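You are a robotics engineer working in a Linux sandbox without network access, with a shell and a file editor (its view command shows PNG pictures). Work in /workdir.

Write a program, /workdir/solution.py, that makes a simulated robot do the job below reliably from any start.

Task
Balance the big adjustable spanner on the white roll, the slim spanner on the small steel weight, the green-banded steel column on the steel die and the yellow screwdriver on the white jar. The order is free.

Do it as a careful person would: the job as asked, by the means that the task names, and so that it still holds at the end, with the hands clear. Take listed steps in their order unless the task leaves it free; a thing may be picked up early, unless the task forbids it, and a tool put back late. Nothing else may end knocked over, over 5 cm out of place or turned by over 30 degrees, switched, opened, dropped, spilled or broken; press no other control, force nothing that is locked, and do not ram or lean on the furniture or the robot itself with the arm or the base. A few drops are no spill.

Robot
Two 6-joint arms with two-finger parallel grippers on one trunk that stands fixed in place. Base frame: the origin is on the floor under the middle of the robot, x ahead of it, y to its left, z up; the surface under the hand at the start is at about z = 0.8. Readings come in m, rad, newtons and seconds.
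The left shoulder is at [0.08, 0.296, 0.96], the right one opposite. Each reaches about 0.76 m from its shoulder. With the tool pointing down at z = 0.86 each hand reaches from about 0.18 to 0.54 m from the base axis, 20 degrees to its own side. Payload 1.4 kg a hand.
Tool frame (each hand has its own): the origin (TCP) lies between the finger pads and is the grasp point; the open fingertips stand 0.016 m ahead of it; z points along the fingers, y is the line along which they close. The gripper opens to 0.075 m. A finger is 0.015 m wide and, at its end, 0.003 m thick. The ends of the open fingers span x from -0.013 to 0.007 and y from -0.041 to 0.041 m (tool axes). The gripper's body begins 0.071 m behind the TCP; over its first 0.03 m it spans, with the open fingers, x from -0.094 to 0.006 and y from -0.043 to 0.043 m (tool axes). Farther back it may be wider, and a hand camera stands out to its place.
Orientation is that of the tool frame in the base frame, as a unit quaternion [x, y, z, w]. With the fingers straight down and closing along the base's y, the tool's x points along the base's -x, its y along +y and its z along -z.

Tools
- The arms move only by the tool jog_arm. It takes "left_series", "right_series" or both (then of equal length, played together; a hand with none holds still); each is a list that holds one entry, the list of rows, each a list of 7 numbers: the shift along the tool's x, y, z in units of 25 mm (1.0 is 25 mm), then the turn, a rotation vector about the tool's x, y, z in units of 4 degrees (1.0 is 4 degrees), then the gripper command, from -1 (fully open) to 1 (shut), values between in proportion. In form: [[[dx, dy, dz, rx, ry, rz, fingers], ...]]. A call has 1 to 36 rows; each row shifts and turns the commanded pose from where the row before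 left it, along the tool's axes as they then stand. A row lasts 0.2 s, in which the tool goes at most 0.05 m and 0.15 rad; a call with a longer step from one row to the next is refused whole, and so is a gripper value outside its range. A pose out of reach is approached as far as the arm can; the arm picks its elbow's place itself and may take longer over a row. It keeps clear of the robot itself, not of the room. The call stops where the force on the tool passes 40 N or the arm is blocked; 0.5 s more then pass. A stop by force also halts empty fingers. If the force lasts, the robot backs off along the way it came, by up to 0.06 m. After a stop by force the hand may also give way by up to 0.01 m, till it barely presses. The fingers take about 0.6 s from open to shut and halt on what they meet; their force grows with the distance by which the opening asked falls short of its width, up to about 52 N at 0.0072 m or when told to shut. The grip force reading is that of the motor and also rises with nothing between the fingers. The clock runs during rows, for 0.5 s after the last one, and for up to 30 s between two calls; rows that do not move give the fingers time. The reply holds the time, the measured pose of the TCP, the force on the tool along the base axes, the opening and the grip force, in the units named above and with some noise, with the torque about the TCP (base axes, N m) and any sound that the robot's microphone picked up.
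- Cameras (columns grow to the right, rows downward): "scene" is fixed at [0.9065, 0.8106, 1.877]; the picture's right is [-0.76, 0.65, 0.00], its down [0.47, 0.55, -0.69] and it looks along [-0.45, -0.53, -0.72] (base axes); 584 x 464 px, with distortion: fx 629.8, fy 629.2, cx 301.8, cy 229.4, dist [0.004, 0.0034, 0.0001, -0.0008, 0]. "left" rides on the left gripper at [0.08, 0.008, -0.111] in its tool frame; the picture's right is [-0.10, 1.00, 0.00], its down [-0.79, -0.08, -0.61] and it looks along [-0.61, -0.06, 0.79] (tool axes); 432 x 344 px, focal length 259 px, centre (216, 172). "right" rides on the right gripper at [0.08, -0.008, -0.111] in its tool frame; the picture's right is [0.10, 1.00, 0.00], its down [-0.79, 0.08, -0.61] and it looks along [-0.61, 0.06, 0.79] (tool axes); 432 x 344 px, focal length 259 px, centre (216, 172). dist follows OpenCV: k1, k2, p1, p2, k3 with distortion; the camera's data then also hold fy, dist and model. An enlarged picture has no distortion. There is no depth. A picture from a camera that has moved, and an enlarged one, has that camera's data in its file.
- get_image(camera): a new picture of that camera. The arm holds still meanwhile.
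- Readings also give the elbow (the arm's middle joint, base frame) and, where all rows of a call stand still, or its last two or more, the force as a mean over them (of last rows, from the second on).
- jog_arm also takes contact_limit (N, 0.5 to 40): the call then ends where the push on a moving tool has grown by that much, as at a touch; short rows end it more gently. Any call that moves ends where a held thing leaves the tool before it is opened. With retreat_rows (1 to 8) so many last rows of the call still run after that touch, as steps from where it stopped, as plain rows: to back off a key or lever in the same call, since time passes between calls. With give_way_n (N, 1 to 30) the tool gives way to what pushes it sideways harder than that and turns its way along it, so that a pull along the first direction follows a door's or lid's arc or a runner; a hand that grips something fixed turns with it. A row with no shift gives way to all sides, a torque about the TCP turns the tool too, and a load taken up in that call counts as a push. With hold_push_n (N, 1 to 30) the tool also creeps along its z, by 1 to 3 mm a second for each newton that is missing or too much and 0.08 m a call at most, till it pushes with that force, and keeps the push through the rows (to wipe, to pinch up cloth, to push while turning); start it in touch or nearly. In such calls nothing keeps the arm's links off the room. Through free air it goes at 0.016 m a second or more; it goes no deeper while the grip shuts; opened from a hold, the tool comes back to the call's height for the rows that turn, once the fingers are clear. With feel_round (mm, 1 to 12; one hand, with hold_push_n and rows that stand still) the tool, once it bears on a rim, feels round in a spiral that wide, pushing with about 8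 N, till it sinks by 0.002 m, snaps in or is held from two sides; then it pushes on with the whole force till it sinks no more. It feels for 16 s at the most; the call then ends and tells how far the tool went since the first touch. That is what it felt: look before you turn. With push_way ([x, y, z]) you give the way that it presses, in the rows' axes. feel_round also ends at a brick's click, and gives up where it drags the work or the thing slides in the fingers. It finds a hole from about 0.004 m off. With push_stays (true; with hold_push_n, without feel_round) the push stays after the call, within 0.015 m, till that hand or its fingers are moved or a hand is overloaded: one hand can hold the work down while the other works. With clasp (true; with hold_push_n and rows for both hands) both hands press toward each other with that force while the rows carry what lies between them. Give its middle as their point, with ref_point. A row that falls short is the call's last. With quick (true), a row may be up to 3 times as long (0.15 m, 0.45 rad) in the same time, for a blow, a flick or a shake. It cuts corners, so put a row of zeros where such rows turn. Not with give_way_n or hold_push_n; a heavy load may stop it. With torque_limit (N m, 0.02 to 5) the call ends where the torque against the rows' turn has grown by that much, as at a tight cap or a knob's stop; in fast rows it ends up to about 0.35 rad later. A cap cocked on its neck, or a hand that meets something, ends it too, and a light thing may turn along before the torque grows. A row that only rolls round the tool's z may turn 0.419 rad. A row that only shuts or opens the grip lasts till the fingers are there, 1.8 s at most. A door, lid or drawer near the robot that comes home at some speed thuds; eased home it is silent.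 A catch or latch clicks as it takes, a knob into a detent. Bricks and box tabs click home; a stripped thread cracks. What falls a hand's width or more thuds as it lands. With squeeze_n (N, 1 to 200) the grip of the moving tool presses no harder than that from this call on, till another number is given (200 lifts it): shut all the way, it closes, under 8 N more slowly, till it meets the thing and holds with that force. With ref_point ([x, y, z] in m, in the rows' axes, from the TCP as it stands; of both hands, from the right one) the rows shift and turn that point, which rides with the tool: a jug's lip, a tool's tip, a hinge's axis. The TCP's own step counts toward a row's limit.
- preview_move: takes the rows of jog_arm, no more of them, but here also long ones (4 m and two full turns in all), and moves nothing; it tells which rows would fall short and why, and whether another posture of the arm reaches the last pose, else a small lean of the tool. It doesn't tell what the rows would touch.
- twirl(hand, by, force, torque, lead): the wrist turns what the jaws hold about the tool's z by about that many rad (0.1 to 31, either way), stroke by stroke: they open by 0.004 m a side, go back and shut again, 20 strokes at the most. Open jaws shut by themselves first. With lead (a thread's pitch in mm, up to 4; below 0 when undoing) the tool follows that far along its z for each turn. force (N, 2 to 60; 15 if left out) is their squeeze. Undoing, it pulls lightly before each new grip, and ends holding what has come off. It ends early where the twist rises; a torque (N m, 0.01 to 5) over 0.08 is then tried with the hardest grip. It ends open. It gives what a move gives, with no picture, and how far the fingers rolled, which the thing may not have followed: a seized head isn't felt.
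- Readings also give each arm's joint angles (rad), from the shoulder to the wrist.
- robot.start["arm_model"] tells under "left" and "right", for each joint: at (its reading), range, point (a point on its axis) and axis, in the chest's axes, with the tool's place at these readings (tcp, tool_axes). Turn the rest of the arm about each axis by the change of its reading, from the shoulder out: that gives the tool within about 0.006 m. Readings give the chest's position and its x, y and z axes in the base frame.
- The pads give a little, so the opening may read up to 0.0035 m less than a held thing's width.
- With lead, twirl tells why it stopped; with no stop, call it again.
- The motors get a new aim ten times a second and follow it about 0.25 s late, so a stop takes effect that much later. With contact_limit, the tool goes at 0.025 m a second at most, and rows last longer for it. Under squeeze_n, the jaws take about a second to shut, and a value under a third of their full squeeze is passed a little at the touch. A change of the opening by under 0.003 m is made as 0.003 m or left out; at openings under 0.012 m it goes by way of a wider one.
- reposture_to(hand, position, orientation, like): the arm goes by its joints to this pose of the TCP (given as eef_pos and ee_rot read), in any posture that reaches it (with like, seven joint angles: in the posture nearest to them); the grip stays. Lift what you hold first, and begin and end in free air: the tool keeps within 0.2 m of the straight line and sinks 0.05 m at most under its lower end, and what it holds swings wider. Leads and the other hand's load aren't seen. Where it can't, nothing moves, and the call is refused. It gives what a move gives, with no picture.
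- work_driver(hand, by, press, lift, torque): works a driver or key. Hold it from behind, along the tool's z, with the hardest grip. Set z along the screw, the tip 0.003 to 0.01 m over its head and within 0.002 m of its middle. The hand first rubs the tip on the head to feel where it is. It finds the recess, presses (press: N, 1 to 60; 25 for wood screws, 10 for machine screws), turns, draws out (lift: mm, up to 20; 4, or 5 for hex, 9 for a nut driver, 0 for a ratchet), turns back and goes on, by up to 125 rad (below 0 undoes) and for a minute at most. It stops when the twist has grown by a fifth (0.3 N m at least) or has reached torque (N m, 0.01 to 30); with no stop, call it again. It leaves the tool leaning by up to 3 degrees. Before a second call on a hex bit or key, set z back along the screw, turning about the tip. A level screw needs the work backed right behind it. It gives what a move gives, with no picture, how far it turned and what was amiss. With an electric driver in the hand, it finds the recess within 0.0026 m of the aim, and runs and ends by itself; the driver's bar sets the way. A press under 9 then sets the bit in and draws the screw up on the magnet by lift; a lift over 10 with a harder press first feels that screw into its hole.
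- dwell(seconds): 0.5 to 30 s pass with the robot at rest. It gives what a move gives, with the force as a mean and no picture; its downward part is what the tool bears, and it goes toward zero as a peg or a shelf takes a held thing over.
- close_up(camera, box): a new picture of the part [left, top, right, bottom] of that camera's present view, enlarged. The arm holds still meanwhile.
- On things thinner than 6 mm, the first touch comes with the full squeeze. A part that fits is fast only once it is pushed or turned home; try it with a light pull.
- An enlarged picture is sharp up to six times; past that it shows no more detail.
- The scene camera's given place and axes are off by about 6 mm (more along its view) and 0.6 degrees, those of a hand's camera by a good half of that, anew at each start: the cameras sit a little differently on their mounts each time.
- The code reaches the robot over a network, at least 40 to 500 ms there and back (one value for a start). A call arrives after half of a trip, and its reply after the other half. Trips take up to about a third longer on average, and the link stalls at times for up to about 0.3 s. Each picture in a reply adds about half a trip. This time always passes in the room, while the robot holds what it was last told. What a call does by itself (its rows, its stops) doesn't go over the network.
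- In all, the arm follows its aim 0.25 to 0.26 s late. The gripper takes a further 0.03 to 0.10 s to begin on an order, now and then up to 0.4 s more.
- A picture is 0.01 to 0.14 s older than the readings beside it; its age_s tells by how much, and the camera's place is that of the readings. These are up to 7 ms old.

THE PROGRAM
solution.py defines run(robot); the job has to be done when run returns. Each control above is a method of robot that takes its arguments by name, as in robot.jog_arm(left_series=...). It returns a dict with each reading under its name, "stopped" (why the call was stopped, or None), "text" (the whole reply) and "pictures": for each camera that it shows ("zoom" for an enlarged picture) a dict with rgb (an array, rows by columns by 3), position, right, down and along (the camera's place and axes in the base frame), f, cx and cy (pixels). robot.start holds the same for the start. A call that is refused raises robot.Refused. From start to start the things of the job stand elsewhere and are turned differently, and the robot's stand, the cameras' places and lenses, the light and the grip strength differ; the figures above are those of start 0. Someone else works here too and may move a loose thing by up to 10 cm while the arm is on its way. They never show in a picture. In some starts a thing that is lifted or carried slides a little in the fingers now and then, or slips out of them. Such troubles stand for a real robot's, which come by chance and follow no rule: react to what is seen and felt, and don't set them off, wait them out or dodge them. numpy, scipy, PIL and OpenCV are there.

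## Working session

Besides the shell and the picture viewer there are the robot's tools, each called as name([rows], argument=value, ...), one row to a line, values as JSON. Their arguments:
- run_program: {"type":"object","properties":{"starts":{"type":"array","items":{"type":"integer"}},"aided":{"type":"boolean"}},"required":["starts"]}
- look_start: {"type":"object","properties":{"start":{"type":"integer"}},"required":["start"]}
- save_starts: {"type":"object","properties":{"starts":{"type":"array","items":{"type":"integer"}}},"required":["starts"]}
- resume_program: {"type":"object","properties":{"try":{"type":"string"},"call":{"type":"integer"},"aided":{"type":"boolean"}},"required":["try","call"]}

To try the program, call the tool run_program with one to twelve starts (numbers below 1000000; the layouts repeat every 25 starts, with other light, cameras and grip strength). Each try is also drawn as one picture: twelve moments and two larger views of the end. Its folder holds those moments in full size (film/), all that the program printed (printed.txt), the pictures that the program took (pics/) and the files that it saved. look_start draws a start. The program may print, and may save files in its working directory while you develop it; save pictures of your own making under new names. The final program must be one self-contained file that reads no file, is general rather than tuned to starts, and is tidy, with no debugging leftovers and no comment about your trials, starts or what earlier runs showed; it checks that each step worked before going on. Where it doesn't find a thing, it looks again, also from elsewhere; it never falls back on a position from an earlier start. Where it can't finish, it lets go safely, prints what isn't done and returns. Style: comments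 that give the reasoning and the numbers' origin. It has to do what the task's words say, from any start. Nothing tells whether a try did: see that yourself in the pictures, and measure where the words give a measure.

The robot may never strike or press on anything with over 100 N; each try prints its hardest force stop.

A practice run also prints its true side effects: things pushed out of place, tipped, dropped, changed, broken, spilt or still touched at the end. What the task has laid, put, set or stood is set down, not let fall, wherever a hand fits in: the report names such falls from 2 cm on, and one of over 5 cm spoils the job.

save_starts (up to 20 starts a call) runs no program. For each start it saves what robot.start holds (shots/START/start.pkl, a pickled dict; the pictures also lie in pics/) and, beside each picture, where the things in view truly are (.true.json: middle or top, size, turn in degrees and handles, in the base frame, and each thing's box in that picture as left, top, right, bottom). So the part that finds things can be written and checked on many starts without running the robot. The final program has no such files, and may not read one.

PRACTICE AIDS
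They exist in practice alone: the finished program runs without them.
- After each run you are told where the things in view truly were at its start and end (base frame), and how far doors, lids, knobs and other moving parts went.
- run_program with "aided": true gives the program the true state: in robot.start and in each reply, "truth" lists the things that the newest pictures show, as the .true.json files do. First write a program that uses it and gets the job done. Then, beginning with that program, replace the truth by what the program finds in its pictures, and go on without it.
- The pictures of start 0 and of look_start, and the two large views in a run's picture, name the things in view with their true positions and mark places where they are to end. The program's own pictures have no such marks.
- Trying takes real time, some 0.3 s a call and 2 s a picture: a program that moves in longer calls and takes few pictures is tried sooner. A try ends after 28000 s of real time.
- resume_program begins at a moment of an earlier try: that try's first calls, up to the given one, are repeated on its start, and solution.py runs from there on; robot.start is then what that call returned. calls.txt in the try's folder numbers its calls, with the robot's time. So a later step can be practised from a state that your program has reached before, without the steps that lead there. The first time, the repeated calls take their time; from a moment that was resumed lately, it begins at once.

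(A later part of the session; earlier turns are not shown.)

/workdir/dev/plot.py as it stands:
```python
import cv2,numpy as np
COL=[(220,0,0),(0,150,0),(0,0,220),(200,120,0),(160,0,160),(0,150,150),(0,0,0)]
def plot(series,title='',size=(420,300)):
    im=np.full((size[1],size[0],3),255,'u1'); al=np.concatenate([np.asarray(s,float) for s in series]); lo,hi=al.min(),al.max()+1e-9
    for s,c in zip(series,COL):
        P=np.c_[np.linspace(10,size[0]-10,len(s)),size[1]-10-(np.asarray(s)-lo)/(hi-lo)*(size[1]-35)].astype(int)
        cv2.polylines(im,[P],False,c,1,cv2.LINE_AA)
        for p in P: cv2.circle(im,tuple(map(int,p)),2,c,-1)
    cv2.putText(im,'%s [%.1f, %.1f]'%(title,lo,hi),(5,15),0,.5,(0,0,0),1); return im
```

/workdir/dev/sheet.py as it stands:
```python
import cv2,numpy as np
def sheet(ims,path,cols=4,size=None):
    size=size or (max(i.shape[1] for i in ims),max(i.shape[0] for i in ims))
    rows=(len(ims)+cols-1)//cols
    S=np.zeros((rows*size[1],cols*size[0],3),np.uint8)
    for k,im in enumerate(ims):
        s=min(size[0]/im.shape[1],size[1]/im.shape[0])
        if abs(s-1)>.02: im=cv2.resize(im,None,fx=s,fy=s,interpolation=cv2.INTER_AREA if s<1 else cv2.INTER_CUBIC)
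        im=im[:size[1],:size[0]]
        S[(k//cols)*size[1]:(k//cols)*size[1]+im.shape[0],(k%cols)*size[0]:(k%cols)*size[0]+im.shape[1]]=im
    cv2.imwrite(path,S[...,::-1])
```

```bash
cd /workdir; cat dev/src/55_eyes.py dev/src/60_job.py
```

```text
# ---------------------------------------------------------------------------------------------
# Keeping track of the things.

CLEAR = .42      # share of a thing's edges beyond which no other thing is mistaken for it
# What is allowed for before each look (mm and degrees, in the thing's axes): first a little, so
# that a slightly wrong fit does not stick, then more if the thing is not seen clearly.
ON_BENCH = sigmas((2, 2, 0), (0, 0, 1)), sigmas((7, 7, 0), (0, 0, 3))
RAISED = sigmas((2, 2, 1), (.5, 1, 1)), sigmas((6, 6, 3), (2, 4, 4))
IN_HAND = sigmas((1.5, .1, .5), (.1, 1, .2)), sigmas((12, .3, 3), (.5, 10, 1))


class Eyes:
    def __init__(self, robot, world):
        self.robot, self.world = robot, world
        self.scene = View('scene', robot.start['pictures']['scene'])     # kept for its geometry
        self.handled = set()     # tools that have been lifted, and so may have fallen anyhow

    def shapes(self, name):
        return [SHAPES[name], TURNED_OVER[name]] if name in TURNED_OVER and name in self.handled else [SHAPES[name]]

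    def overview(self):
        """The scene, twice as sharp as in one picture, and a mask of the seams between its quarters."""
        width, height = self.scene.size.tolist()
        tiles = [self.robot.close_up(camera='scene', box=[u, v, u + width // 2, v + height // 2])['pictures']['zoom']
                 for v in (0, height // 2) for u in (0, width // 2)]
        picture, seams = mosaic(tiles)
        return View('scene', picture), seams

    def closer(self, view, names):
        """An enlarged picture of the named things in a view, or None if they are outside it."""
        outlines = self.world.outlines(view, names, self.world.x)
        if not outlines:
            return None
        if view.camera == 'scene':       # the overview counts twice as many pixels as the camera
            return enlarged(self.robot, self.scene, self.scene.pixels(np.vstack([o.C for o in outlines.values()])), 6)
        return enlarged(self.robot, view, np.vstack([o.uv for o in outlines.values()]))

    def allow(self, name, much):
        world = self.world
        if world.holder[name]:
            world.loosen(name, IN_HAND[much], at(inv(world.in_hand(name)), PAD))
        else:
            flat = world.thing(name)[2, 3] < BENCH + SHAPES[name].rest + 4 * MM
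            world.loosen(name, (ON_BENCH if flat else RAISED)[much])

    def check(self, view, names):
        """Learns from a view, fitting the named things afresh.  Gives the outlines of all that it should show."""
        world = self.world
        for name in names:
            self.allow(name, 0)
        outlines = world.observe(view)
        for name in names:
            if name in outlines and outlines[name].quality < CLEAR:
                saved = world.save()
                self.allow(name, 1)
                again = world.observe(view, [name]).get(name)
                if again and again.quality > max(outlines[name].quality, SEEN) + .07:
                    outlines[name] = again
                else:
                    world.restore(saved)
        return outlines

    def cross_check(self, name):
        """Looks at a held tool and its support through the scene camera as well.

        A hand's camera judges distance only by size, to some 2 %.  Where the hand leans far, that
        error lies nearly along the tool, just where it matters; a second line of sight removes it.
        """
        world, names = self.world, [name, SUPPORT[name]]
        closer = self.closer(self.scene, names)
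        if not closer:
            return {}
        world.loosen_along(name, .02 * (inv(world.in_hand(name)) @ world.lens(world.holder[name]))[:3, 3])
        return world.observe(closer, names)

    def confirm(self, view, name, T, doubt):
        """Tries in an enlarged picture whether a thing is at about T, and notes it if so.

        A spanner's straight middle fits just as well end for end or face down, so all these are tried.
        """
        world, before = self.world, self.world.save()
        world.put(name, T, doubt)
        closer = self.closer(view, [name])
        best = CLEAR, None
        for shape, turn in itertools.product(self.shapes(name) if closer else [], (0, math.pi)[:1 + (name in (BIG, SLIM))]):
            world.restore(before)
            world.shape[name] = shape
            world.put(name, T @ pose(rot(turn * Z)), doubt)
            outline = world.observe(closer, [name]).get(name)
            if outline and outline.shown > .4 and outline.quality > best[0]:
                best = outline.quality, world.save()
        world.restore(before)
        return best

    def search(self, view, name, area, blind=0):
        """Seeks a thing in the part of a view that no known thing explains.  True if it is found."""
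        world = self.world
        seeker = Seeker(world, view, area, world.taken(view) | blind)
        yaws = np.arange(0, 180 if name == COLUMN else 360, 3) * DEG if name in SUPPORT else [0.]
        shape, handled = SHAPES[name], name in self.handled
        # A thing is likeliest to lie flat.  A fallen tool may also lean on something, or lie on its support.
        rounds = [([lie(shape)], sigmas((4, 4, 1 if handled else .3), (1, 1, 2) if handled else (.3, .3, 2)))]
        if handled:
            leaning = [lie(shape, sign * pitch * DEG) for pitch in (10, 20, 30, 42) for sign in (1, -1)]
            rounds.append((leaning + [lie(shape, 0, SHAPES[SUPPORT[name]].top)], sigmas((5, 5, 4), (5, 5, 3))))
        best = CLEAR, None
        for lies, doubt in rounds:
            places = [place for face, lying in itertools.product(self.shapes(name), lies)
                      for place in seeker.places(face, lying, yaws, 3)]
            for score, T in sorted(places, key=lambda place: -place[0])[:3]:
                if score > SEEN and best[0] < .55:
                    best = max(best, self.confirm(view, name, T, doubt), key=lambda result: result[0])
            if best[0] >= .55:
                break
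        if best[1]:
            world.restore(best[1])
        return bool(best[1])


# ---------------------------------------------------------------------------------------------
# The job.

OVER_ALL = .95   # a height of the TCP at which the fingers clear even the screwdriver on its jar
# The most striking things are sought first; what they cover then cannot mislead the search for the rest.
FINDING_ORDER = JAR, DRIVER, ROLL, DIE, BIG, COLUMN, SLIM, WEIGHT
MOST_ATTEMPTS = 8                # for one tool; a slip or a thing that was moved uses one up


class Missing(Trouble):
    def __init__(self, name):
        super().__init__('the %s is not seen where it was' % name)
        self.name = name


@contextlib.contextmanager
def reported():
    """Reports a trouble, after which the work goes on."""
    try:
        yield
    except Trouble as trouble:
        print(trouble)


class Job:
    def __init__(self, robot):
        self.robot, self.world = robot, World(robot.start)
        self.eyes, self.planner = Eyes(robot, self.world), Planner(self.world)
        self.arms = {hand: Arm(robot, self.world, hand) for hand in SIDE}
        self.last_seen = {}      # the last pose of each thing that has since been lifted or lost
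        self.vain_scans = collections.Counter()

    def go(self, arm, q, least=0.):
        if q is None:
            raise OutOfReach(arm.hand)
        arm.travel(self.planner.route(arm.hand, arm.q, q, arm.load, least), .1 if arm.load else .18)

    def park(self, arm):
        if abs(arm.q - PARKED).max() > .15:
            self.go(arm, PARKED, OVER_ALL)

    def prepare(self, arm):
        """Parks an arm, and there finds its camera's true place from the fingers against the bright floor."""
        raised = self.planner.above(arm.hand, arm.tool, max(0., .97 - arm.tool[2, 3]))
        arm.travel([arm.q, raised, np.r_[raised[0], PARKED[1:]], PARKED], .18)
        view = arm.view()
        outline = self.world.observe(view, [FINGERS])[FINGERS]
        self.world.observe(enlarged(self.robot, view, outline.uv[outline.P[:, 2] > -25 * MM]), [FINGERS], search=False)

    # -- Looking

    def look(self, arm, names, closely=None, cross=False):
        """Makes sure through a hand's camera that the named things, and those near them, are where expected.

        With `cross` the scene camera looks too, and the held tool may hide its support.
        """
        world, view = self.world, arm.view()
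        sightings = list(self.eyes.check(view, names).items())
        near = [name for name, outline in sightings
                if outline.shown > .6 and norm(world.thing(name)[:2, 3] - arm.tool[:2, 3]) < .15]
        closer = self.eyes.closer(view, closely or names)
        if closer:
            sightings += world.observe(closer, search=False).items()
        if cross:
            sightings += self.eyes.cross_check(arm.load).items()
            names = [name for name, outline in sightings if name in names and outline.shown > .35]
        for name in names + near:
            quality = max([0] + [outline.quality for other, outline in sightings if other == name])
            if quality < (SEEN if name in names else .18):
                raise Missing(name)

    def lose(self, name):
        if name in self.world.anchor:
            self.last_seen[name] = self.world.thing(name)
            del self.world.anchor[name]

    def find(self, name, view, area=WORK_AREA, blind=0):
        """Seeks a thing in a view: first where it was last, then all over the area."""
        if name in self.last_seen:
            _, found = self.eyes.confirm(view, name, self.last_seen[name], RAISED[0] if self.high(name) else ON_BENCH[0] + sigmas(.3, .3))
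            if found:
                self.world.restore(found)
        if name in self.world.anchor or self.eyes.search(view, name, area, blind):
            self.planner.note_free_ground(name)

    def high(self, name):
        return self.last_seen[name][2, 3] > BENCH + 25 * MM

    def scan(self, name):
        """Takes the hands' cameras over the bench, for a thing that is hidden from the scene camera."""
        spots = [np.array(spot) for spot in itertools.product((.56, .38), (.15, -.1, .4, -.35, -.58))]
        if name in self.last_seen:
            last = self.last_seen[name][:2, 3]
            spots = [last] + sorted(spots, key=lambda spot: norm(spot - last))
        for spot in spots:
            arm, other = (self.arms[hand] for hand in sorted(SIDE, key=lambda hand: norm(spot - SHOULDER[hand][:2])))
            out = spot - SHOULDER[arm.hand][:2]
            self.park(other)
            arm.set_fingers(75 * MM)
            self.go(arm, self.planner.viewpoint(arm.hand, on_bench(spot, math.atan2(out[1], out[0])) @ pose(DOWN), .19), OVER_ALL)
            view = arm.view()
            self.world.observe(view)
            for missing in FINDING_ORDER:
                if missing not in self.world.anchor:
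                    self.find(missing, view, np.array([spot - .2, spot + .2]))
            if name in self.world.anchor:
                break
        else:
            self.vain_scans[name] += 1
        self.park(arm)

    def inspect(self):
        """With the hands clear, checks on every thing, and finds those that are not known."""
        for arm in self.arms.values():
            self.park(arm)
        view, seams = self.eyes.overview()
        outlines = self.eyes.check(view, list(self.world.anchor))
        for name in FINDING_ORDER:
            if name not in outlines or outlines[name].quality < CLEAR:
                self.lose(name)
        for name in FINDING_ORDER:
            if name not in self.world.anchor:
                self.find(name, view, blind=seams)
        for name in FINDING_ORDER:
            while name not in self.world.anchor and self.vain_scans[name] < 2:
                self.scan(name)

    def balanced(self, name):
        """Whether the tool was last seen lying level, at the height of its support's top and across it."""
        world, support = self.world, SUPPORT[name]
        if name not in world.anchor or support not in world.anchor or world.holder[name]:
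            return False
        T = world.thing(name)
        x, y, z = (inv(resting_pose(name, world.thing(support), heading(T))) @ T)[:3, 3]
        return math.hypot(x, y) < SHAPES[support].radius + 5 * MM and abs(z) < 10 * MM and abs(T[2, 0]) < .17

    # -- Handling

    def pick(self, move):
        arm, name, world, how = self.arms[move.hold.hand], move.name, self.world, HANDLING[move.name]

        def grasp(up):
            return shift(up * Z) @ world.thing(name) @ move.hold.grasp

        arm.set_fingers(how.opening)
        self.go(arm, self.planner.viewpoint(arm.hand, grasp(0), .14), OVER_ALL)
        self.look(arm, [name])
        self.go(arm, self.planner.viewpoint(arm.hand, grasp(0), .07))
        self.look(arm, [name])
        self.go(arm, self.planner.above(arm.hand, grasp(0), RISE + 12 * MM))
        for up in RISE, 8 * MM:
            arm.descend(grasp(up), 1.5 * MM)
            self.look(arm, [name])
        # The slim spanner is so thin that the fingertips have to feel for the bench.
        arm.touch(grasp(0), beyond=8 * MM * (name == SLIM))
        arm.grip(0)
        if abs(arm.opening - how.width) > 5 * MM:
            raise Trouble('the fingers shut to %.0f mm at the %s' % (arm.opening / MM, name))
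        self.eyes.handled.add(name)
        self.last_seen[name] = world.thing(name)
        held = squared(name, inv(world.thing(name)) @ arm.tool)
        world.put(name, arm.tool @ inv(held), sigmas((1, .4, 1), (.5, 1, .7)), arm.hand)
        arm.load = name
        self.look(arm, [name])
        arm.rise(RISE - 5 * MM)

    def release(self, arm):
        """Opens, first a little so that the tool is still fenced in, and goes straight up."""
        name = arm.load
        arm.grip(arm.opening + 7 * MM)
        self.world.put(name, self.world.thing(name), sigmas((1.5, 1.5, 1.5), (3, 2.5, 1.5)))
        arm.load = None
        arm.grip(HANDLING[name].opening + 4 * MM)
        arm.rise(2 * SHAPES[name].rest + 20 * MM)

    def place(self, arm, yaw):
        name, world, support = arm.load, self.world, SUPPORT[arm.load]

        def resting(up):
            return shift(up * Z) @ resting_pose(name, world.thing(support), yaw) @ inv(world.in_hand(name))

        def measure():
            """How far the tool is beside its place, and above it."""
            self.look(arm, [name, support], [support], cross=True)
            error = (arm.tool - resting(0))[:3, 3]
            return norm(error[:2]), error[2]

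        # The held tool would hide a narrow support, so the first look at it is from one side.
        aside = 25 * MM * np.sign(world.lens(arm.hand)[1, 3]) * (name in (SLIM, COLUMN))
        self.go(arm, self.planner.viewpoint(arm.hand, resting(0), 35 * MM, aside), resting(20 * MM)[2, 3])
        self.look(arm, [name, support], [support])
        self.go(arm, self.planner.above(arm.hand, resting(0), RISE))
        arm.descend(resting(16 * MM), 1.5 * MM)
        measure()
        # The die's top, the smallest, is 5 mm in radius; this leaves more than half of each top in hand.
        allowed = {BIG: 5, SLIM: 3, COLUMN: 2, DRIVER: 4}[name] * MM
        contact = -.5 * MM
        for _ in range(5):
            arm.descend(resting(contact + 6.5 * MM), .4 * allowed)
            if measure()[0] > .6 * allowed:
                arm.descend(resting(contact + 5.5 * MM), .4 * allowed)
            touched = arm.touch(resting(contact))
            miss, height = measure()
            if miss < allowed and height < contact + (4 if touched else 2) * MM:
                break
            if touched:          # pressing on makes the soft arm slide, so the next try stops at this height
                contact = min(height, 6 * MM)
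            arm.rise(10 * MM)
        else:
            raise Trouble('the %s does not come to rest over the %s' % (name, support))
        self.release(arm)
        self.go(arm, self.planner.viewpoint(arm.hand, resting_pose(name, world.thing(support), yaw) @ inv(world.thing(name)) @ arm.tool, 25 * MM))
        self.look(arm, [name, support])

    def lay_down(self, arm, end):
        name, world = arm.load, self.world

        def lying(up):
            return shift(up * Z) @ end @ inv(world.in_hand(name))

        self.go(arm, self.planner.above(arm.hand, lying(0), RISE))
        self.eyes.check(arm.view(), [name])
        arm.descend(lying(8 * MM), 3 * MM)
        arm.touch(lying(0), beyond=10 * MM)
        self.release(arm)

    def hold(self, arm):
        held = inv(self.world.in_hand(arm.load))
        return Hold(0., arm.hand, held, held)

    def carry_out(self, move):
        arm, name, world = self.arms[move.hold.hand], move.name, self.world
        self.pick(move)
        if not move.final:
            return self.lay_down(arm, move.end)
        for _ in range(3):
            try:
                return self.place(arm, heading(move.end))
            except Missing as missing:
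                if not arm.load or missing.name == name:
                    raise
                # Something has been moved.  It is sought with the tool still in hand, and the way planned anew.
                arm.rise(max(0., world.thing(SUPPORT[name])[2, 3] + SHAPES[SUPPORT[name]].top + .045 - arm.tool[2, 3]))
                self.lose(missing.name)
                last = self.last_seen[missing.name][:2, 3]
                area = np.array([last - .13, last + .13])
                self.find(missing.name, arm.view(), area)
                if missing.name not in world.anchor:
                    view, seams = self.eyes.overview()
                    self.find(missing.name, view, area, seams)
                if missing.name not in world.anchor:
                    raise
                moves = self.planner.moves(name, None, [self.hold(arm)], set(world.anchor) - {name})
                if not moves or moves[0].cost > AWKWARD:
                    raise
                move = min(moves, key=lambda move: move.cost + norm(rotvec(move.end[:3, :3].T @ world.thing(name)[:3, :3])))
        raise Trouble('the things round the %s keep changing' % SUPPORT[name])

    def free_hand(self, arm):
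        """Lays down whatever a hand still holds, and brings the hand up clear of the things."""
        world = self.world
        for _ in range(3):
            if arm.load and arm.opening > 6 * MM:
                with reported():
                    arm.rise(15 * MM)
                    move = self.planner.stopover(arm.load, None, [self.hold(arm)])
                    self.lay_down(arm, move.end if move else self.last_seen[arm.load])
        if arm.load:             # it has slipped out, and is looked for on the bench below
            T = world.thing(arm.load)
            world.put(arm.load, on_bench(T[:2, 3], heading(T)) @ lie(SHAPES[arm.load]), ON_BENCH[1] + sigmas(1, 1))
            self.lose(arm.load)
            arm.load = None
        if arm.fingers > .99 and arm.opening > 2 * MM:
            arm.grip(arm.opening + 12 * MM)
        arm.rise(min(45 * MM, OVER_ALL - arm.tool[2, 3]))
        # The trouble may have come of a wrong idea of the arm's errors, so they are measured anew.
        for kind in 'base', 'joints', 'drift':
            world.loosen((arm.hand, kind), ARM_ERRORS[kind] / 2)

    def run(self):
        """Works till all tools are seen balanced or nothing more can be done.  Gives those that are not."""
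        for arm in self.arms.values():
            with reported():
                self.prepare(arm)
        attempts, todo = collections.Counter(), list(SUPPORT)
        for _ in range(MOST_ATTEMPTS * len(SUPPORT) + 1):
            with reported():
                self.inspect()
                todo = [name for name in SUPPORT if not self.balanced(name)]
                ready = [name for name in todo
                         if {name, SUPPORT[name]} <= set(self.world.anchor) and attempts[name] < MOST_ATTEMPTS]
                move = self.planner.next_move(ready) if ready else None
                if move is None:
                    break
                attempts[move.name] += 1
                try:
                    self.carry_out(move)
                except Trouble as trouble:
                    print('%s: %s' % (move.name, trouble))
                    self.free_hand(self.arms[move.hold.hand])
        return todo


def run(robot):
    todo = Job(robot).run()
    for name in todo:
        print('Not done: the %s is not balanced on the %s.' % (name, SUPPORT[name]))
    if not todo:
        print('All four tools were seen balanced on their supports, with the hands clear.')
```

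```bash
cd /workdir; cat dev/dbg.py dev/hook.py dev/lg.sh dev/mk.sh dev/ed.py dev/t11.py dev/vs.py dev/refine3.py
```

```text
import pickle,time,glob,sys,os
np.set_printoptions(precision=1,suppress=True,linewidth=200)
TRUE={'adjustable spanner':BIG,'spanner':SLIM,'green-banded steel column':COLUMN,'flat screwdriver':DRIVER,'label roll':ROLL,'test weight':WEIGHT,'pellet die':DIE,'blending jar':JAR}
def true_poses(r):
    out={}
    for t in r.get('truth',[]):
        if t['name'] in TRUE:
            n=TRUE[t['name']]; c=t['centre']
            out[n]=pose(rot(Z*t['yaw']*DEG*(n in SUPPORT)),[c[0],c[1],BENCH+SHAPES[n].rest if c[2]<.82 or n not in SUPPORT else c[2]])
    return out
def draw(view,outlines,scale=1,gamma=.7,mask=None,text=''):
    im=(255*(view.rgb/255.)**gamma).astype('u1')
    if mask is not None: im[cv2.morphologyEx(mask,cv2.MORPH_GRADIENT,np.ones((2,2),'u1'))>0]=(0,120,255)
    im=cv2.resize(im,None,fx=scale,fy=scale,interpolation=cv2.INTER_CUBIC)
    for n,o in outlines.items():
        off,w=view.nearest_edges(o.uv,o.normals,1.)
        for p,ww in zip(o.uv,w): cv2.circle(im,tuple(map(int,np.round(((p+.5)*scale-.5)*16))),10,(0,255,0) if ww>.25 else (255,0,255),-1,cv2.LINE_AA,4)
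    cv2.putText(im,text+' '+' '.join('%s %.2f'%(n[:3],getattr(o,'quality',0)) for n,o in outlines.items()),(3,im.shape[0]-6),0,.42,(255,255,0),1,cv2.LINE_AA)
    return im
# dev only: logging
LOG=open('log.txt','w'); IMS=[]; TRUTH={}; CALLS=[0]; REC=[]; CUR=[None]
def note(*a): print('[%d]'%CALLS[0],*a,file=LOG,flush=True)
class Spy:
    def __init__(s,r): s.r=r; s.start=r.start; s.Refused=r.Refused
    def __getattr__(s,k):
        f=getattr(s.r,k)
        def g(**kw):
            CALLS[0]+=1; r=f(**kw); s.last=r
            for t in r.get('truth',None) or []:
                if t['name'] in TRUE:
                    n=TRUE[t['name']]; o=TRUTH.get(n)
                    if o and norm(np.subtract(o['centre'],t['centre']))>.004 and not any(a.load==n for a in JOB[0].arms.values()): note('* TRUE',n,o['centre'],o['yaw'],'->',t['centre'],t['yaw'],'tilt',t['tilt'])
                    TRUTH[n]=t
            if r.get('stopped'): note('* STOPPED',r['stopped'][:70],'tcp z %.0f'%max([a.tool[2,3]*1e3*bool(a.load) for a in JOB[0].arms.values()]))
            if 'heard' in r['text']: note('* SOUND',[l for l in r['text'].split('\n') if 'heard' in l])
            return r
        return g
def rel6(T): return np.r_[T[:3,3]*1e3,rotvec(T[:3,:3])/DEG]
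def wrap(cls,name):
    def deco(f):
        old=getattr(cls,name); setattr(cls,name,lambda s,*a,**k: f(old,s,*a,**k))
    return deco
LASTV=[None]
@wrap(World,'observe')
def _(old,s,view,names=None,search=True):
    new=view is not LASTV[0]; LASTV[0]=view
    if new:
        IMS.append(0); st={k:(v.copy() if hasattr(v,'copy') else v) for k,v in s.__dict__.items() if k!='shape'}
        REC.append((len(IMS)-1,st,view.camera,dict(rgb=cv2.imencode('.png',view.rgb)[1],f=view.f,cx=view.centre[0]+.5,cy=view.centre[1]+.5,position=view.given[:3,3],right=view.given[:3,0],down=view.given[:3,1],along=view.given[:3,2]),names,search,dict(TRUTH)))
    o=old(s,view,names,search); q=max([x.quality for x in o.values()]+[0])
    if new or q>IMS[-1]: IMS[-1]=q; cv2.imwrite('v%03d.jpg'%(len(IMS)-1),draw(view,o,text=str(len(IMS)-1))[...,::-1])
    for n,x in o.items(): QS[n]=max(QS.get(n,0),x.quality)
    return o
QS={}
def state(s,arm):
    w=s.world; m=CUR[0]; t=''
    if m is not None and m.name in w.anchor:
        n=m.name; T=w.thing(n); su=SUPPORT[n]
        if su in w.anchor and norm(T[:2,3]-w.thing(su)[:2,3])<.09 and T[2,3]>.83:
            t+='rest '+str(rel6(inv(resting_pose(n,w.thing(su),heading(T)))@T)[:5])
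            if n in TRUTH and su in TRUTH:
                a=TRUTH[n]; d=rot(-a['yaw']*DEG*Z)@(np.array(TRUTH[su]['centre'])-a['centre'])*1e3; t+=' true %.1f,%.1f z%.0f t%s'%(d[0]-HANDLING[n].balance*1e3,d[1],a['centre'][2]*1e3,a['tilt'])
        elif not w.holder[n]: t+='grasp '+str(rel6(inv(T)@arm.tool@inv(m.hold.grasp)))
        if w.holder[n]: t+=' inhand '+str(rel6(m.hold.held@w.in_hand(n)))
    return t
@wrap(Job,'look')
def _(old,s,arm,names,*a,**k):
    QS.clear()
    try: return old(s,arm,names,*a,**k)
    finally: note('  v%d'%(len(IMS)-1),state(s,arm),'w%.1f'%(arm.opening*1e3),' '.join('%s %.2f'%(n[:3],v) for n,v in QS.items() if n in names or v<SEEN))
@wrap(Eyes,'cross_check')
def _(old,s,name):
    b=state(JOB[0],JOB[0].arms[s.world.holder[name]]).split(' true')[0]; r=old(s,name); note('    x',b,' '.join('%s %.2f/%.2f'%(n[:3],o.quality,o.shown) for n,o in r.items())); return r
@wrap(Job,'carry_out')
def _(old,s,m):
    CUR[0]=m; g=m.hold.grasp; z=g[:3,2]; fl=int(g[0,0]>0)
    note('* MOVE %s %s f%d g%d l%d t%d %.1f%s'%(m.name[:4],m.hold.hand,fl,round(at(g,PAD)[0]*1e3),round(math.asin(z[0])/DEG*(-1)**fl),round(math.atan2(z[1],-z[2])/DEG),m.cost,'' if m.final else ' RELAY'))
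    try: return old(s,m)
    except Trouble as e: note('* TROUBLE',str(e)[:90]); raise
@wrap(Job,'release')
def _(old,s,arm):
    note('* REL',state(s,arm),'lag',(arm.reading-arm.command)[:3,3]*1e3); return old(s,arm)
def moved(old,s,T,*a,**k):
    c=CALLS[0]; r=old(s,T,*a,**k); note('    %s %s n=%d err'%(old.__name__,r or '',CALLS[0]-c),(s.tool[:3,3]-T[:3,3])*1e3,'lag',(s.reading[:3,3]-s.command[:3,3])*1e3); return r
wrap(Arm,'descend')(moved); wrap(Arm,'touch')(moved)
@wrap(Eyes,'confirm')
def _(old,s,view,name,T,doubt):
    QS.clear(); r=old(s,view,name,T,doubt); e=''
    if name in TRUTH: e='off %.0f'%(norm(T[:2,3]-TRUTH[name]['centre'][:2])*1e3)
    note('  confirm' if r[1] else '* confirm',view.camera,name[:4],'v%d'%(len(IMS)-1),'%.2f'%QS.get(name,0),'OK' if r[1] else 'no',T[:3,3]*1e3,e); return r
@wrap(Job,'scan')
def _(old,s,name): note('* SCAN',name); return old(s,name)
@wrap(Job,'inspect')
def _(old,s):
    QS.clear(); r=old(s); note('  inspect',' '.join('%s %.2f%s'%(n[:3],QS.get(n,0),'B'*bool(n in SUPPORT and s.balanced(n))) for n in SHAPES)); return r
JOB=[None]; MOVES=[]
@wrap(Arm,'play')
def _(old,s,poses):
    try: return old(s,poses)
    finally: MOVES.append((CALLS[0],s.hand,s.load,[inverse(s.hand,T) for T in poses],s.q.copy(),sys._getframe(2).f_code.co_name+'/'+sys._getframe(3).f_code.co_name,s.robot.last.get(s.hand+'_joint angles'),s.robot.last.get(s.hand+'_ft_force'),s.robot.last.get('time_s')))
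@wrap(Job,'run')
def _(old,s): JOB[0]=s; return old(s)
_run=run
def run(robot):
    import traceback
    try: _run(Spy(robot))
    except Exception: note(traceback.format_exc()); print(traceback.format_exc()[-400:])
    pickle.dump(REC,open('rec.pkl','wb')); pickle.dump(MOVES,open('moves.pkl','wb'))
# key lines of a run's log
for d in "$@"; do echo "== $d"; grep -h -B2 '\* REL' $d/log.txt | grep -v '^--' > /tmp/rel.txt; grep -h '\] \*\|inspect\|Traceback\|Error' $d/log.txt | sed 's/ inhand.*//; s/  */ /g' | cut -c1-150; done
cd /workdir; cat dev/src/*.py dev/dbg.py dev/hook.py $1 > solution.py
def sub(f,a,b,n=1):
    p='/workdir/dev/src/'+f; s=open(p).read(); assert s.count(a)>=1,(f,a); assert n==0 or s.count(a)==n,(f,a,s.count(a)); open(p,'w').write(s.replace(a,b))
def between(f,a,z,b):
    p='/workdir/dev/src/'+f; s=open(p).read(); assert s.count(a)==1,(f,a,s.count(a)); i=s.index(a); j=s.index(z,i+1) if z else len(s); open(p,'w').write(s[:i]+b+s[j:])
exec(open('/workdir/dev/load.py').read())
def rel6(T): return np.r_[T[:3,3]*1e3,rotvec(T[:3,:3])/DEG]
def getw(r):
    w=World.__new__(World); import copy; w.__dict__=copy.deepcopy(r[1]); w.shape=dict(SHAPES); return w
def getv(r):
    p=dict(r[3])
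    if p['rgb'].ndim<3: p['rgb']=cv2.imdecode(p['rgb'],1)
    return View(r[2],p)
import sys,cv2
sys.path.insert(0,'/workdir/dev')
from sheet import sheet
d=sys.argv[1]; ids=[]
for a in sys.argv[2].split(','):
    if '-' in a: x,y=a.split('-'); ids+=range(int(x),int(y)+1)
    else: ids.append(int(a))
ims=[cv2.imread('%s/v%03d.jpg'%(d,i))[...,::-1] for i in ids]
sheet(ims,'/workdir/viz/s.png',cols=int(sys.argv[3]) if len(sys.argv)>3 else 3)
exec(open('/workdir/dev/refine2.py').read())
def gather(name,spec,shape=None,minres=1700):
    obs=[]
    for d,ids in spec:
        R=pickle.load(open(f'runs/{d}/rec.pkl','rb'))
        for i in ids or range(4,len(R)):
            r=R[i]; w=getw(r); v=getv(r)
            if name not in w.anchor: continue
            if shape: w.shape[name]=shape
            o=w.outlines(v,[name],w.x).get(name)
            if o is None or o.shown<.4 or v.f/np.median(o.C[:,2])<minres: continue
            o=w.observe(v).get(name)
            if o is None or o.quality<.36: continue
            T=w.relative(v,name,w.x); mask=w.gripper_mask(v)
            for other in w.anchor:
                if other!=name and w.thing(other)[2,3]>w.thing(name)[2,3]+.02: mask|=v.cover([at(w.relative(v,other,w.x),h) for h in w.shape[other].hulls],3)
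            obs.append(dict(v=v,T=T,T0=T,S=sigmas((3,3,6),1.2 if name!=DRIVER else 4),mask=mask,tag=d[-2:]+':%d'%r[0]))
    return obs
```

```bash
cd /workdir; grep -n 'MOVE\|REL' runs/018_start101/log.txt; awk '/MOVE slim/{f=1} f{print} /inspect/{if(f&&c++>1)exit}' runs/018_start101/log.txt | cut -c1-200 | head -90
```

```text
12:[20] * MOVE adju right f0 g4 l0 t0 0.1
25:[59] * MOVE adju right f0 g4 l0 t0 0.1
44:[125] * REL rest [-0.9  0.3  1.3  1.   0.1] true 1.6,1.1 z848 t1 inhand [ 2.2  0.3 -0.4  0.9  1.5  0.6] lag [-1.7  0.3  1.1]
47:[136] * MOVE scre left f0 g-50 l0 t20 1.3
66:[193] * REL rest [ 0.1  0.9 -0.1  0.4 -0.4] true 0.0,-1.5 z901 t1 inhand [-0.2  1.  -0.2 -0.1 -1.2 -0.2] lag [ 0.8 -0.2  2.6]
69:[204] * MOVE slim left f0 g28 l-5 t0 1.0
82:[244] * MOVE slim left f0 g28 l-10 t0 0.6
102:[311] * REL rest [-0.9 -0.9 -2.  -0.4 -0.2] true 8.5,-1.1 z860 t12 inhand [  7.   -1.1 -12.7  -0.  -10.3   1.2] lag [-3.5  1.3 -0.4]
105:[322] * MOVE colu right f0 g18 l40 t0 1.8
119:[360] * MOVE colu right f0 g18 l40 t15 5.5
139:[419] * REL rest [ 0.7  1.3 -1.2  0.5 -0.2] true -1.9,-1.2 z872 t90 inhand [ 1.2 -0.   0.7  0.9  1.1  0.1] lag [-1.2  0.8  4.1]
[204] * MOVE slim left f0 g28 l-5 t0 1.0
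[207]   v76 grasp [-35.3   3.6 146.    0.6   0.1  -0.3] w31.1 sli 0.68
[210]   v78 grasp [-18.6   2.8  73.6   0.8  -0.1  -0.3] w31.1 sli 0.63
[215]     descend  n=4 err [-0.2 -0.2  1. ] lag [ 3.2 -0.3  4.5]
[217]   v80 grasp [-1.3  0.3 31.8  1.   0.2 -0.4] w31.1 sli 0.66
[222]     descend  n=5 err [ 0.  -0.5  0.2] lag [ 3.1 -1.2  4.3]
[224]   v82 grasp [-0.4  0.3  8.9  0.8  0.  -0.1] w31.1 sli 0.65
[232]     touch True n=8 err [-0.6  0.2  3.8] lag [ 1.5 -0.   3.2]
[235]   v84  inhand [ 0.3  0.4 -4.6 -0.  -1.4 -0.9] w13.8 sli 0.71
[237] * STOPPED stopped in row 5 (left hand): the held thing left the tool; the comman tcp z 840
[237] * TROUBLE stopped in row 5 (left hand): the held thing left the tool; the commanded pose is now the 
[244]   confirm scene slim v86 0.56 OK [386.1 201.6 803.7] off 5
[244]   inspect adj 0.00B sli 0.56 col 0.00 scr 0.00B rol 0.00 wei 0.00 die 0.00 jar 0.00
[244] * MOVE slim left f0 g28 l-10 t0 0.6
[247]   v88 grasp [-36.1  -0.1 143.7   0.5  -5.4   0.5] w32.0 sli 0.56
[250]   v90 grasp [-13.    2.1  71.5  -0.5  -0.9   0.2] w32.0 sli 0.51
[256]     descend  n=5 err [-0.3  0.6 -0.9] lag [ 0.6 -1.6  3.2]
[258]   v92 grasp [-2.6 -1.1 28.5  0.2 -0.5  0. ] w32.0 sli 0.53
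[263]     descend  n=5 err [-0.1 -0.1  0.9] lag [ 1.1 -1.5  4.4]
[265]   v94 grasp [ 1.2  0.4  9.4  0.3 -0.4 -0.1] w32.0 sli 0.52
[275]     touch True n=10 err [ 0.5 -0.4  4.4] lag [ 1.5 -1.9  4.2]
[278]   v96  inhand [-0.5 -0.1 -4.6 -0.   0.2 -0.1] w13.9 sli 0.69
[282]   v98 rest [  7.8  20.1  21.5   0.1 -10.5] true -0.4,-21.9 z883 t6 inhand [  5.6  -1.3 -14.5  -0.  -14.5   1.4] w13.9 sli 0.61 wei 0.79
[289]     descend  n=6 err [-0.2 -0.  -0.1] lag [-2.6 -1.5 -4.8]
[292]     x rest [ 2.8  1.9 15.5 -0.9  2.4] sli 0.19/0.45 wei 0.78/0.28
[292]   v101 rest [ 2.   1.7 14.2 -1.2  2.5] true 5.7,-0.9 z877 t15 inhand [  6.9  -1.2 -13.2  -0.  -10.8   1.1] w13.9 sli 0.61 wei 0.78
[293]     descend  n=1 err [-0.4 -0.3  0.9] lag [-2.9 -1.1 -7.3]
[296]     x rest [ 0.9 -2.4  7.3 -0.7  0.5] sli 0.18/0.43 wei 0.81/0.32
[296]   v104 rest [ 0.8 -2.5  7.8 -0.4  0.4] true 6.5,-0.2 z869 t12 inhand [  6.9  -1.1 -12.6  -0.  -10.3   1.1] w13.9 sli 0.62 wei 0.81
[303]     descend  n=7 err [-1.1  1.1 -1.8] lag [-2.3  0.3 -1.6]
[308]     touch  n=5 err [ 0.   0.6 -1.2] lag [-3.5  1.3 -0.4]
[311]     x rest [-0.9 -0.9 -2.1 -0.5 -0.1] sli 0.18/0.43 wei 0.85/0.20
[311]   v107 rest [-0.9 -0.9 -2.  -0.4 -0.2] true 8.5,-1.1 z860 t12 inhand [  7.   -1.1 -12.7  -0.  -10.3   1.2] w13.9 sli 0.61 wei 0.85
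[311] * REL rest [-0.9 -0.9 -2.  -0.4 -0.2] true 8.5,-1.1 z860 t12 inhand [  7.   -1.1 -12.7  -0.  -10.3   1.2] lag [-3.5  1.3 -0.4]
[317]   v109 rest [-7.7  1.2 -2.3 -3.1 -0.9] true 7.9,-0.6 z848 t2 w35.9 sli 0.42 wei 0.65
[322]   inspect adj 0.70B sli 0.56B col 0.49 scr 0.65B rol 0.90 wei 0.78 die 0.59 jar 0.66
[322] * MOVE colu right f0 g18 l40 t0 1.8
[325]   v112 grasp [-175.3    3.7  151.5   -0.3    9.7   -1.4] w30.3 col 0.62
[328]   v114 grasp [-91.3   2.4  76.   -0.   10.5   0.3] w30.3 col 0.64
[333]     descend  n=4 err [0.3 0.5 0.9] lag [-6.  -1.5  1.9]
[335]   v116 grasp [ 2.   1.  30.4 -0.1  0.3  0.2] w30.3 col 0.63
[340]     descend  n=5 err [-0.5  0.2 -0. ] lag [-1.5  0.9  6. ]
[342]   v118 grasp [ 0.1  2.   8.7 -0.5 -0.1  0.3] w30.3 col 0.58
[346]     touch  n=4 err [-2.2  0.8  0.3] lag [-4.6  2.1  2.2]
[349]   v120  inhand [ 1.6 -0.1 -1.1  0.1 -0.2  0.2] w11.6 col 0.67
[352] * STOPPED stopped in row 5 (right hand): the held thing left the tool; the comma tcp z 847
[352] * TROUBLE stopped in row 5 (right hand): the held thing left the tool; the commanded pose is now the
[359] * confirm scene colu v122 0.19 no [ 603.5 -208.9  807. ] off 14
[360]   confirm scene colu v123 0.59 OK [ 597.5 -215.   807. ] off 9
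[360]   inspect adj 0.00B sli 0.00B col 0.59 scr 0.00B rol 0.00 wei 0.00 die 0.00 jar 0.00
```

```bash
cd /workdir; cat dev/refine2.py; cat dev/load.py; cat dev/mock.py
```

```text
exec(open('/workdir/dev/t11.py').read().split("if __name__")[0])
from scipy.spatial import cKDTree
np.set_printoptions(precision=2)
NAMEOF={v:k for k,v in TRUE.items()}
def gather(name,runs):
    obs=[]
    for s in (4,6,11,17):
        for h,n,r in pickle.load(open(f'runs/006_start{s}/log.pkl','rb')):
            if n==NAMEOF[name] and 'zoom' in r['pictures'] and h=='scene' and name in true_poses(r):
                v=View('scene',r['pictures']['zoom']); To=true_poses(r)[name]
                w=World.__new__(World); w.__dict__=getw(pickle.load(open(runs[0]+'/rec.pkl','rb'))[0]).__dict__
                w.put(name,To,sigmas((.5,.5,.3),(.2,.2,.4))); o=w.observe(v,[name])
                obs.append(dict(v=v,T=w.relative(v,name,w.x),T0=inv(v.given)@To,S=sigmas((8,8,12),.6),mask=v.cover([],0),tag='s%d'%s))
    for d in runs:
        for r in pickle.load(open(d+'/rec.pkl','rb'))[4:]:
            w=getw(r); v=View(r[2],r[3])
            if r[2]=='scene' or name not in w.anchor: continue
            w.moved(r[2],v.given@inv(w.mount[r[2]]))
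            o=w.outlines(v,[name],w.x).get(name)
            if o is None or o.shown<.4 or v.f/np.median(o.C[:,2])<1700: continue
            o=w.observe(v).get(name)
            if o is None or o.quality<.36: continue
            T=w.relative(v,name,w.x); mask=w.gripper_mask(v)
            for other in w.anchor:
                if other!=name and w.thing(other)[2,3]>w.thing(name)[2,3]+.02: mask|=v.cover([at(w.relative(v,other,w.x),h) for h in SHAPES[other].hulls],3)
            obs.append(dict(v=v,T=T,T0=T,S=sigmas((3,3,4),1.2 if name!=DRIVER else 4),mask=mask,tag=d[-2:]+':%d'%r[0]))
    return obs
def outl(o,shape,T): return Outline(o['v'],shape.edges(inv(T)[:3,3]),T).keep_clear_of(o['mask'])
def refine(build,p,sig,obs,spreads=(1.5,1,1,.7,.7,.5,.5,.35,.3)):
    p=np.array(p,float); p0=p.copy(); sig=np.broadcast_to(sig,p.shape)
    for sp in spreads:
        shape=build(p); pert=[build(p+np.eye(len(p))[k]*sig[k]*.1) for k in range(len(p))]
        H=np.diag(4/sig**2); g=-H@(p-p0); qs=[]
        for o in obs:
            v=o['v']; I=np.diag(1/o['S']**2)
            def err():
                c=shift(o['T0'][:3,3]); d=inv(c)@o['T']@inv(o['T0'])@c; return np.r_[d[:3,3],rotvec(d[:3,:3])]
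            for it in range(3):
                ol=outl(o,shape,o['T']); px=max(1,sp*MM*v.f/np.median(ol.C[:,2])); off,cl=v.nearest_edges(ol.uv,ol.normals,px)
                a=v.f/ol.C[:,2:]*np.c_[ol.normals,-(ol.normals*ol.C[:,:2]).sum(1)/ol.C[:,2]]; c=o['T0'][:3,3]
                Jo=np.c_[a,np.cross(ol.C-c,a)]; wt=cl*ol.weights/px**2
                Hoo=Jo.T@(Jo*wt[:,None])+I; go=Jo.T@(wt*off)-I@err()
                if it<2: o['T']=shift(c)@twist(np.linalg.solve(Hoo,go))@shift(-c)@o['T']
            qs.append((cl*ol.weights).sum()/ol.weights.sum()); o['ol']=ol; ol.quality=qs[-1]
            J=[]
            for k,s in enumerate(pert):
                P,D,W=s.edges(inv(o['T'])[:3,3]); o2=Outline(v,(P,D,W),o['T'])
                _,i=cKDTree(np.c_[P,D*5e-3]).query(np.c_[ol.P,ol.D*5e-3])
                d=((o2.uv[i]-ol.uv)*ol.normals).sum(1); d[abs(d)>.6*MM*v.f/ol.C[:,2]]=0
                J.append(d/(sig[k]*.1))
            J=np.array(J).T; Hpo=J.T@(Jo*wt[:,None])
            H+=J.T@(J*wt[:,None])-Hpo@np.linalg.solve(Hoo,Hpo.T); g+=J.T@(wt*off)-Hpo@np.linalg.solve(Hoo,go)
        p+=np.linalg.solve(H,g); print(sp,'q %.3f'%np.mean(qs),end='; ',flush=True)
    print(); return p
def show(obs,n=12):
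    k=np.linspace(0,len(obs)-1,n).astype(int); sheet([draw(obs[i]['v'],{'':obs[i]['ol']},text=obs[i]['tag']) for i in k],'viz/s.png',4,(432,344))
import glob,sys
sys.path.insert(0,'/workdir/dev')
for _f in sorted(glob.glob('/workdir/dev/src/*.py'))+['/workdir/dev/dbg.py']: exec(compile(open(_f).read(),_f,'exec'))
from sheet import sheet
from plot import plot
# crude stand-in for the robot, to exercise the program's logic: python dev/mock.py layout seed p_slip p_move [hide]
import sys,os,json
exec(open('/workdir/dev/load.py').read())
layout,seed=int(sys.argv[1]),int(sys.argv[2]); PS,PM=float(sys.argv[3]),float(sys.argv[4]); HIDE=[n for n in SHAPES if n[:3] in sys.argv[5:]]
rng=np.random.default_rng(seed); NAMEOF={v:k for k,v in TRUE.items()}
COL={BIG:(200,200,200),SLIM:(190,190,195),COLUMN:(60,170,90),DRIVER:(220,190,70),ROLL:(235,235,230),WEIGHT:(150,150,155),DIE:(160,160,165),JAR:(200,70,65)}
class Mock:
    class Refused(Exception): pass
    def __init__(s):
        st=pickle.load(open(f'/workdir/shots/{layout}/start.pkl','rb')); s.T={}
        for f in glob.glob(f'/workdir/shots/{layout}/pics/*.true.json'):
            d=json.load(open(f)); s.T.update(true_poses({'truth':d if isinstance(d,list) else d['things']}))
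        assert len(s.T)==8
        s.shape=dict(SHAPES); s.w=w=World(st); w.x=np.linalg.cholesky(w.P)@rng.standard_normal(len(w.x))*.8
        for h in SIDE: w.x[w.slot[h,'drift']]=0
        s.cmd={h:read_pose(st,h) for h in SIDE}; s.held={h:None for h in SIDE}; s.scene={k:v for k,v in st['pictures']['scene'].items() if k not in('dist','fy')}
        s.given=View('scene',s.scene).given; s.movable=[n for n in SHAPES if rng.random()<PM]; s.tex=cv2.GaussianBlur(rng.normal(70,150,(1000,1300)).astype('f4'),(0,0),12)
        s.start=s.reply({c:s.picture(c) for c in('scene','left','right')})
    def reply(s,pics={},stopped=None):
        r=dict(stopped=stopped,text='',pictures=pics,truth=[dict(name=NAMEOF[n],centre=T[:3,3].round(3).tolist(),yaw=round(heading(T)/DEG),tilt=round(math.acos(min(1,T[2,2]))/DEG)) for n,T in s.T.items()])
        for h in SIDE:
            T=forward(h,s.w.q[h]); r[h+'_eef_pos']=T[:3,3]; r[h+'_ee_rot']=Rotation.from_matrix(T[:3,:3]).as_quat(); r[h+'_grip_width']=s.w.opening[h]
        return r
    def picture(s,c,box=None):
        w=s.w
        if c=='scene': G=s.given; f,cx,cy,W,H=s.scene['f'],s.scene['cx'],s.scene['cy'],584,464; C=G@twist(w.x[w.slot['scene']])
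        else: G=forward(c,w.q[c])@w.mount[c]; f,cx,cy,W,H=259,216,172,432,344; C=w.tool(c)@w.lens(c)
        if box: k=W/(box[2]-box[0]); f,cx,cy=f*k,(cx-box[0])*k,(cy-box[1])*k
        im=np.repeat(s.tex[:H,:W,None],3,2).clip(0,255).astype('u1'); px=lambda P:np.round((np.array([cx,cy])-.5+f*P[:,:2]/np.maximum(P[:,2:],.005)).clip(-2e4,2e4)*16).astype('i4')
        held=[v[0] for v in s.held.values() if v]
        for n in sorted(s.T,key=lambda n:(n in held,s.T[n][2,3]>.83,n not in SUPPORT)):
            T=inv(C)@s.T[n]
            if T[2,3]<.03 or (c=='scene' and n in HIDE): continue
            for part in s.shape[n].parts:
                inner=getattr(part,'part',part)
                if type(inner) in(Plate,Bar):
                    P=inner.corners if inner is part else at(part.T,inner.corners)
                    for z in np.linspace(-1,1,9)*(inner.half-inner.bevel/2)*(not inner.hole): cv2.fillPoly(im,[px(at(T,(P+(z+inner.half*inner.hole)*Z)*MM))],(70,70,70) if inner.hole else COL[n],cv2.LINE_AA,4)
                else:
                    for j,hl in enumerate(part.hulls()): cv2.fillConvexPoly(im,cv2.convexHull(px(at(T,hl*MM))),tuple(int(v*(1 if n==DRIVER else .6+.4*(j%2==(n==JAR)))) for v in COL[n]),cv2.LINE_AA,4)
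        if c!='scene':
            for sg in(1,-1):
                P=np.vstack([FINGER,[(-41,24,-48),(-41,1.5,-60)]])*MM+w.opening[c]/2*Y; cv2.fillPoly(im,[px(at(inv(w.lens(c)),P*[1,sg,1]))],(20,20,20),cv2.LINE_AA,4)
            cv2.fillConvexPoly(im,cv2.convexHull(px(at(inv(w.lens(c)),gripper_hulls(0)[-1]))),(20,20,20),8,4)
        return dict(rgb=(im+rng.normal(0,2,im.shape)).clip(0,255).astype('u1'),f=f,cx=cx,cy=cy,position=G[:3,3],right=G[:3,0],down=G[:3,1],along=G[:3,2])
    def get_image(s,camera): return s.reply({camera:s.picture(camera)})
    def close_up(s,camera,box): return s.reply({'zoom':s.picture(camera,box)})
    def scatter(s,n,r,turn):
        for k in range(500):
            T=on_bench(s.T[n][:2,3]+rng.uniform(-r,r,2)*(1+k/100),heading(s.T[n])+turn*rng.normal())@lie(SHAPES[n]); P=at(T,tool_points(n) if n in SUPPORT else SHAPES[n].points)
            if P[:,0].min()>.28 and T[0,3]<.62 and all(gap(P,m,s.T[m])>.008 for m in s.T if m!=n): s.T[n]=T; return
    def low(s,h):
        T=s.w.tool(h); z=at(T,fingertips(s.w.opening[h]))[:,2].min()-BENCH
        if s.held[h]:
            n,G=s.held[h]; P=T@G; z=min(z,P[2,3]-BENCH-SHAPES[n].rest+MM); R=resting_pose(n,s.T[SUPPORT[n]],heading(P))
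            if norm(R[:2,3]-P[:2,3])<.015: z=min(z,P[2,3]-R[2,3])
        return z
    def jog_arm(s,**k):
        (key,(rows,)),=k.items(); h=key.split('_')[0]; w=s.w; assert 1<=len(rows)<=36
        for r in rows:
            if norm(r[:3])*.025>.05 or norm(r[3:6])*4*DEG>.15 or abs(r[6])>1: raise s.Refused('row too long')
        for r in rows:
            s.cmd[h]=s.cmd[h]@pose(rot(np.array(r[3:6])*4*DEG),np.array(r[:3])*.025); q=inverse(h,s.cmd[h])
            if q is not None:
                old,z0=w.q[h],s.low(h); band=np.array([.25,.5,.5,.2,.2,.2])*DEG; w.q[h]=np.clip(old,q-band,q+band)
                if s.low(h)<min(z0,0): w.q[h]=old
            T=w.tool(h); want=(1-r[6])/2*.075
            if s.held[h]:
                n,G=s.held[h]; s.T[n]=T@G
                if want>w.opening[h]:
                    s.held[h]=None; R=resting_pose(n,s.T[SUPPORT[n]],heading(s.T[n])); d=s.T[n][:3,3]-R[:3,3]
                    if norm(d[:2])<(.005 if n==COLUMN else .01) and d[2]<.008: s.T[n]=shift(d*[1,1,0])@R
                    elif s.T[n][2,3]<.83: s.T[n]=on_bench(s.T[n][:2,3],heading(s.T[n]))@lie(SHAPES[n])
                    else: print('FELL',n,d*1e3); s.scatter(n,.05,.5)
                elif norm(r[:3])>.5 and rng.random()<PS/12:
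                    if rng.random()<.5: print('SLIDE',n); s.held[h]=n,shift(PAD)@twist(np.array([rng.normal(0,.006),0,.001,0,rng.normal(0,.08),0]))@shift(-PAD)@G
                    else:
                        print('SLIP',n); s.held[h]=None; w.opening[h]=0; s.scatter(n,.04,.5); s.cmd[h]=forward(h,w.q[h])
                        if n in TURNED_OVER and rng.random()<.5: s.shape[n]=TURNED_OVER[n]
                        return s.reply(stopped='the held thing left the tool')
            if not s.held[h]:
                for n in SUPPORT:
                    G=inv(s.T[n])@T; p=at(G,PAD)
                    if want<HANDLING[n].width<w.opening[h] and abs(p[0])<.1 and abs(G[1,3])<w.opening[h]/2 and p[2]<.008: s.held[h]=n,inv(squared(n,G)); w.opening[h]=HANDLING[n].width
                if not s.held[h]: w.opening[h]=want
            for n in list(s.movable):
                if norm(s.T[n][:3,3]-T[:3,3])<.11 and s.T[n][2,3]<.82 and not(s.held[h] and s.held[h][0]==n) and not any(v==n and s.T[u][2,3]>.83 and norm(s.T[u][:2,3]-s.T[n][:2,3])<.035 for u,v in SUPPORT.items()): s.movable.remove(n); print('MOVED',n); s.scatter(n,.07,.2)
            P=at(T,hand_points(w.opening[h])); hold=s.held[h] and s.held[h][0]
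            for n in SHAPES:
                if n not in SUPPORT and gap(P,n,s.T[n])<-.003 and SUPPORT.get(hold)!=n and norm(r[:3])>.5: print('HIT',n)
        return s.reply()
d='/tmp/mock/%d_%d'%(layout,seed); os.makedirs(d,exist_ok=True); os.chdir(d)
exec(open('/workdir/dev/hook.py').read())
t=time.time(); M=Mock(); run(M)
print(layout,seed,'%.0fs'%(time.time()-t),CALLS,{n[:3]:(s_:=norm((M.T[n]-resting_pose(n,M.T[SUPPORT[n]],heading(M.T[n])))[:3,3]))<.01 and round(float(s_)*1e3,1) for n in SUPPORT})
```

```bash
cd /workdir; python dev/vs.py runs/018_start101 86,88,90,94,95,96,97,98,99,100,101,107 4
```

```text
(no output)
```

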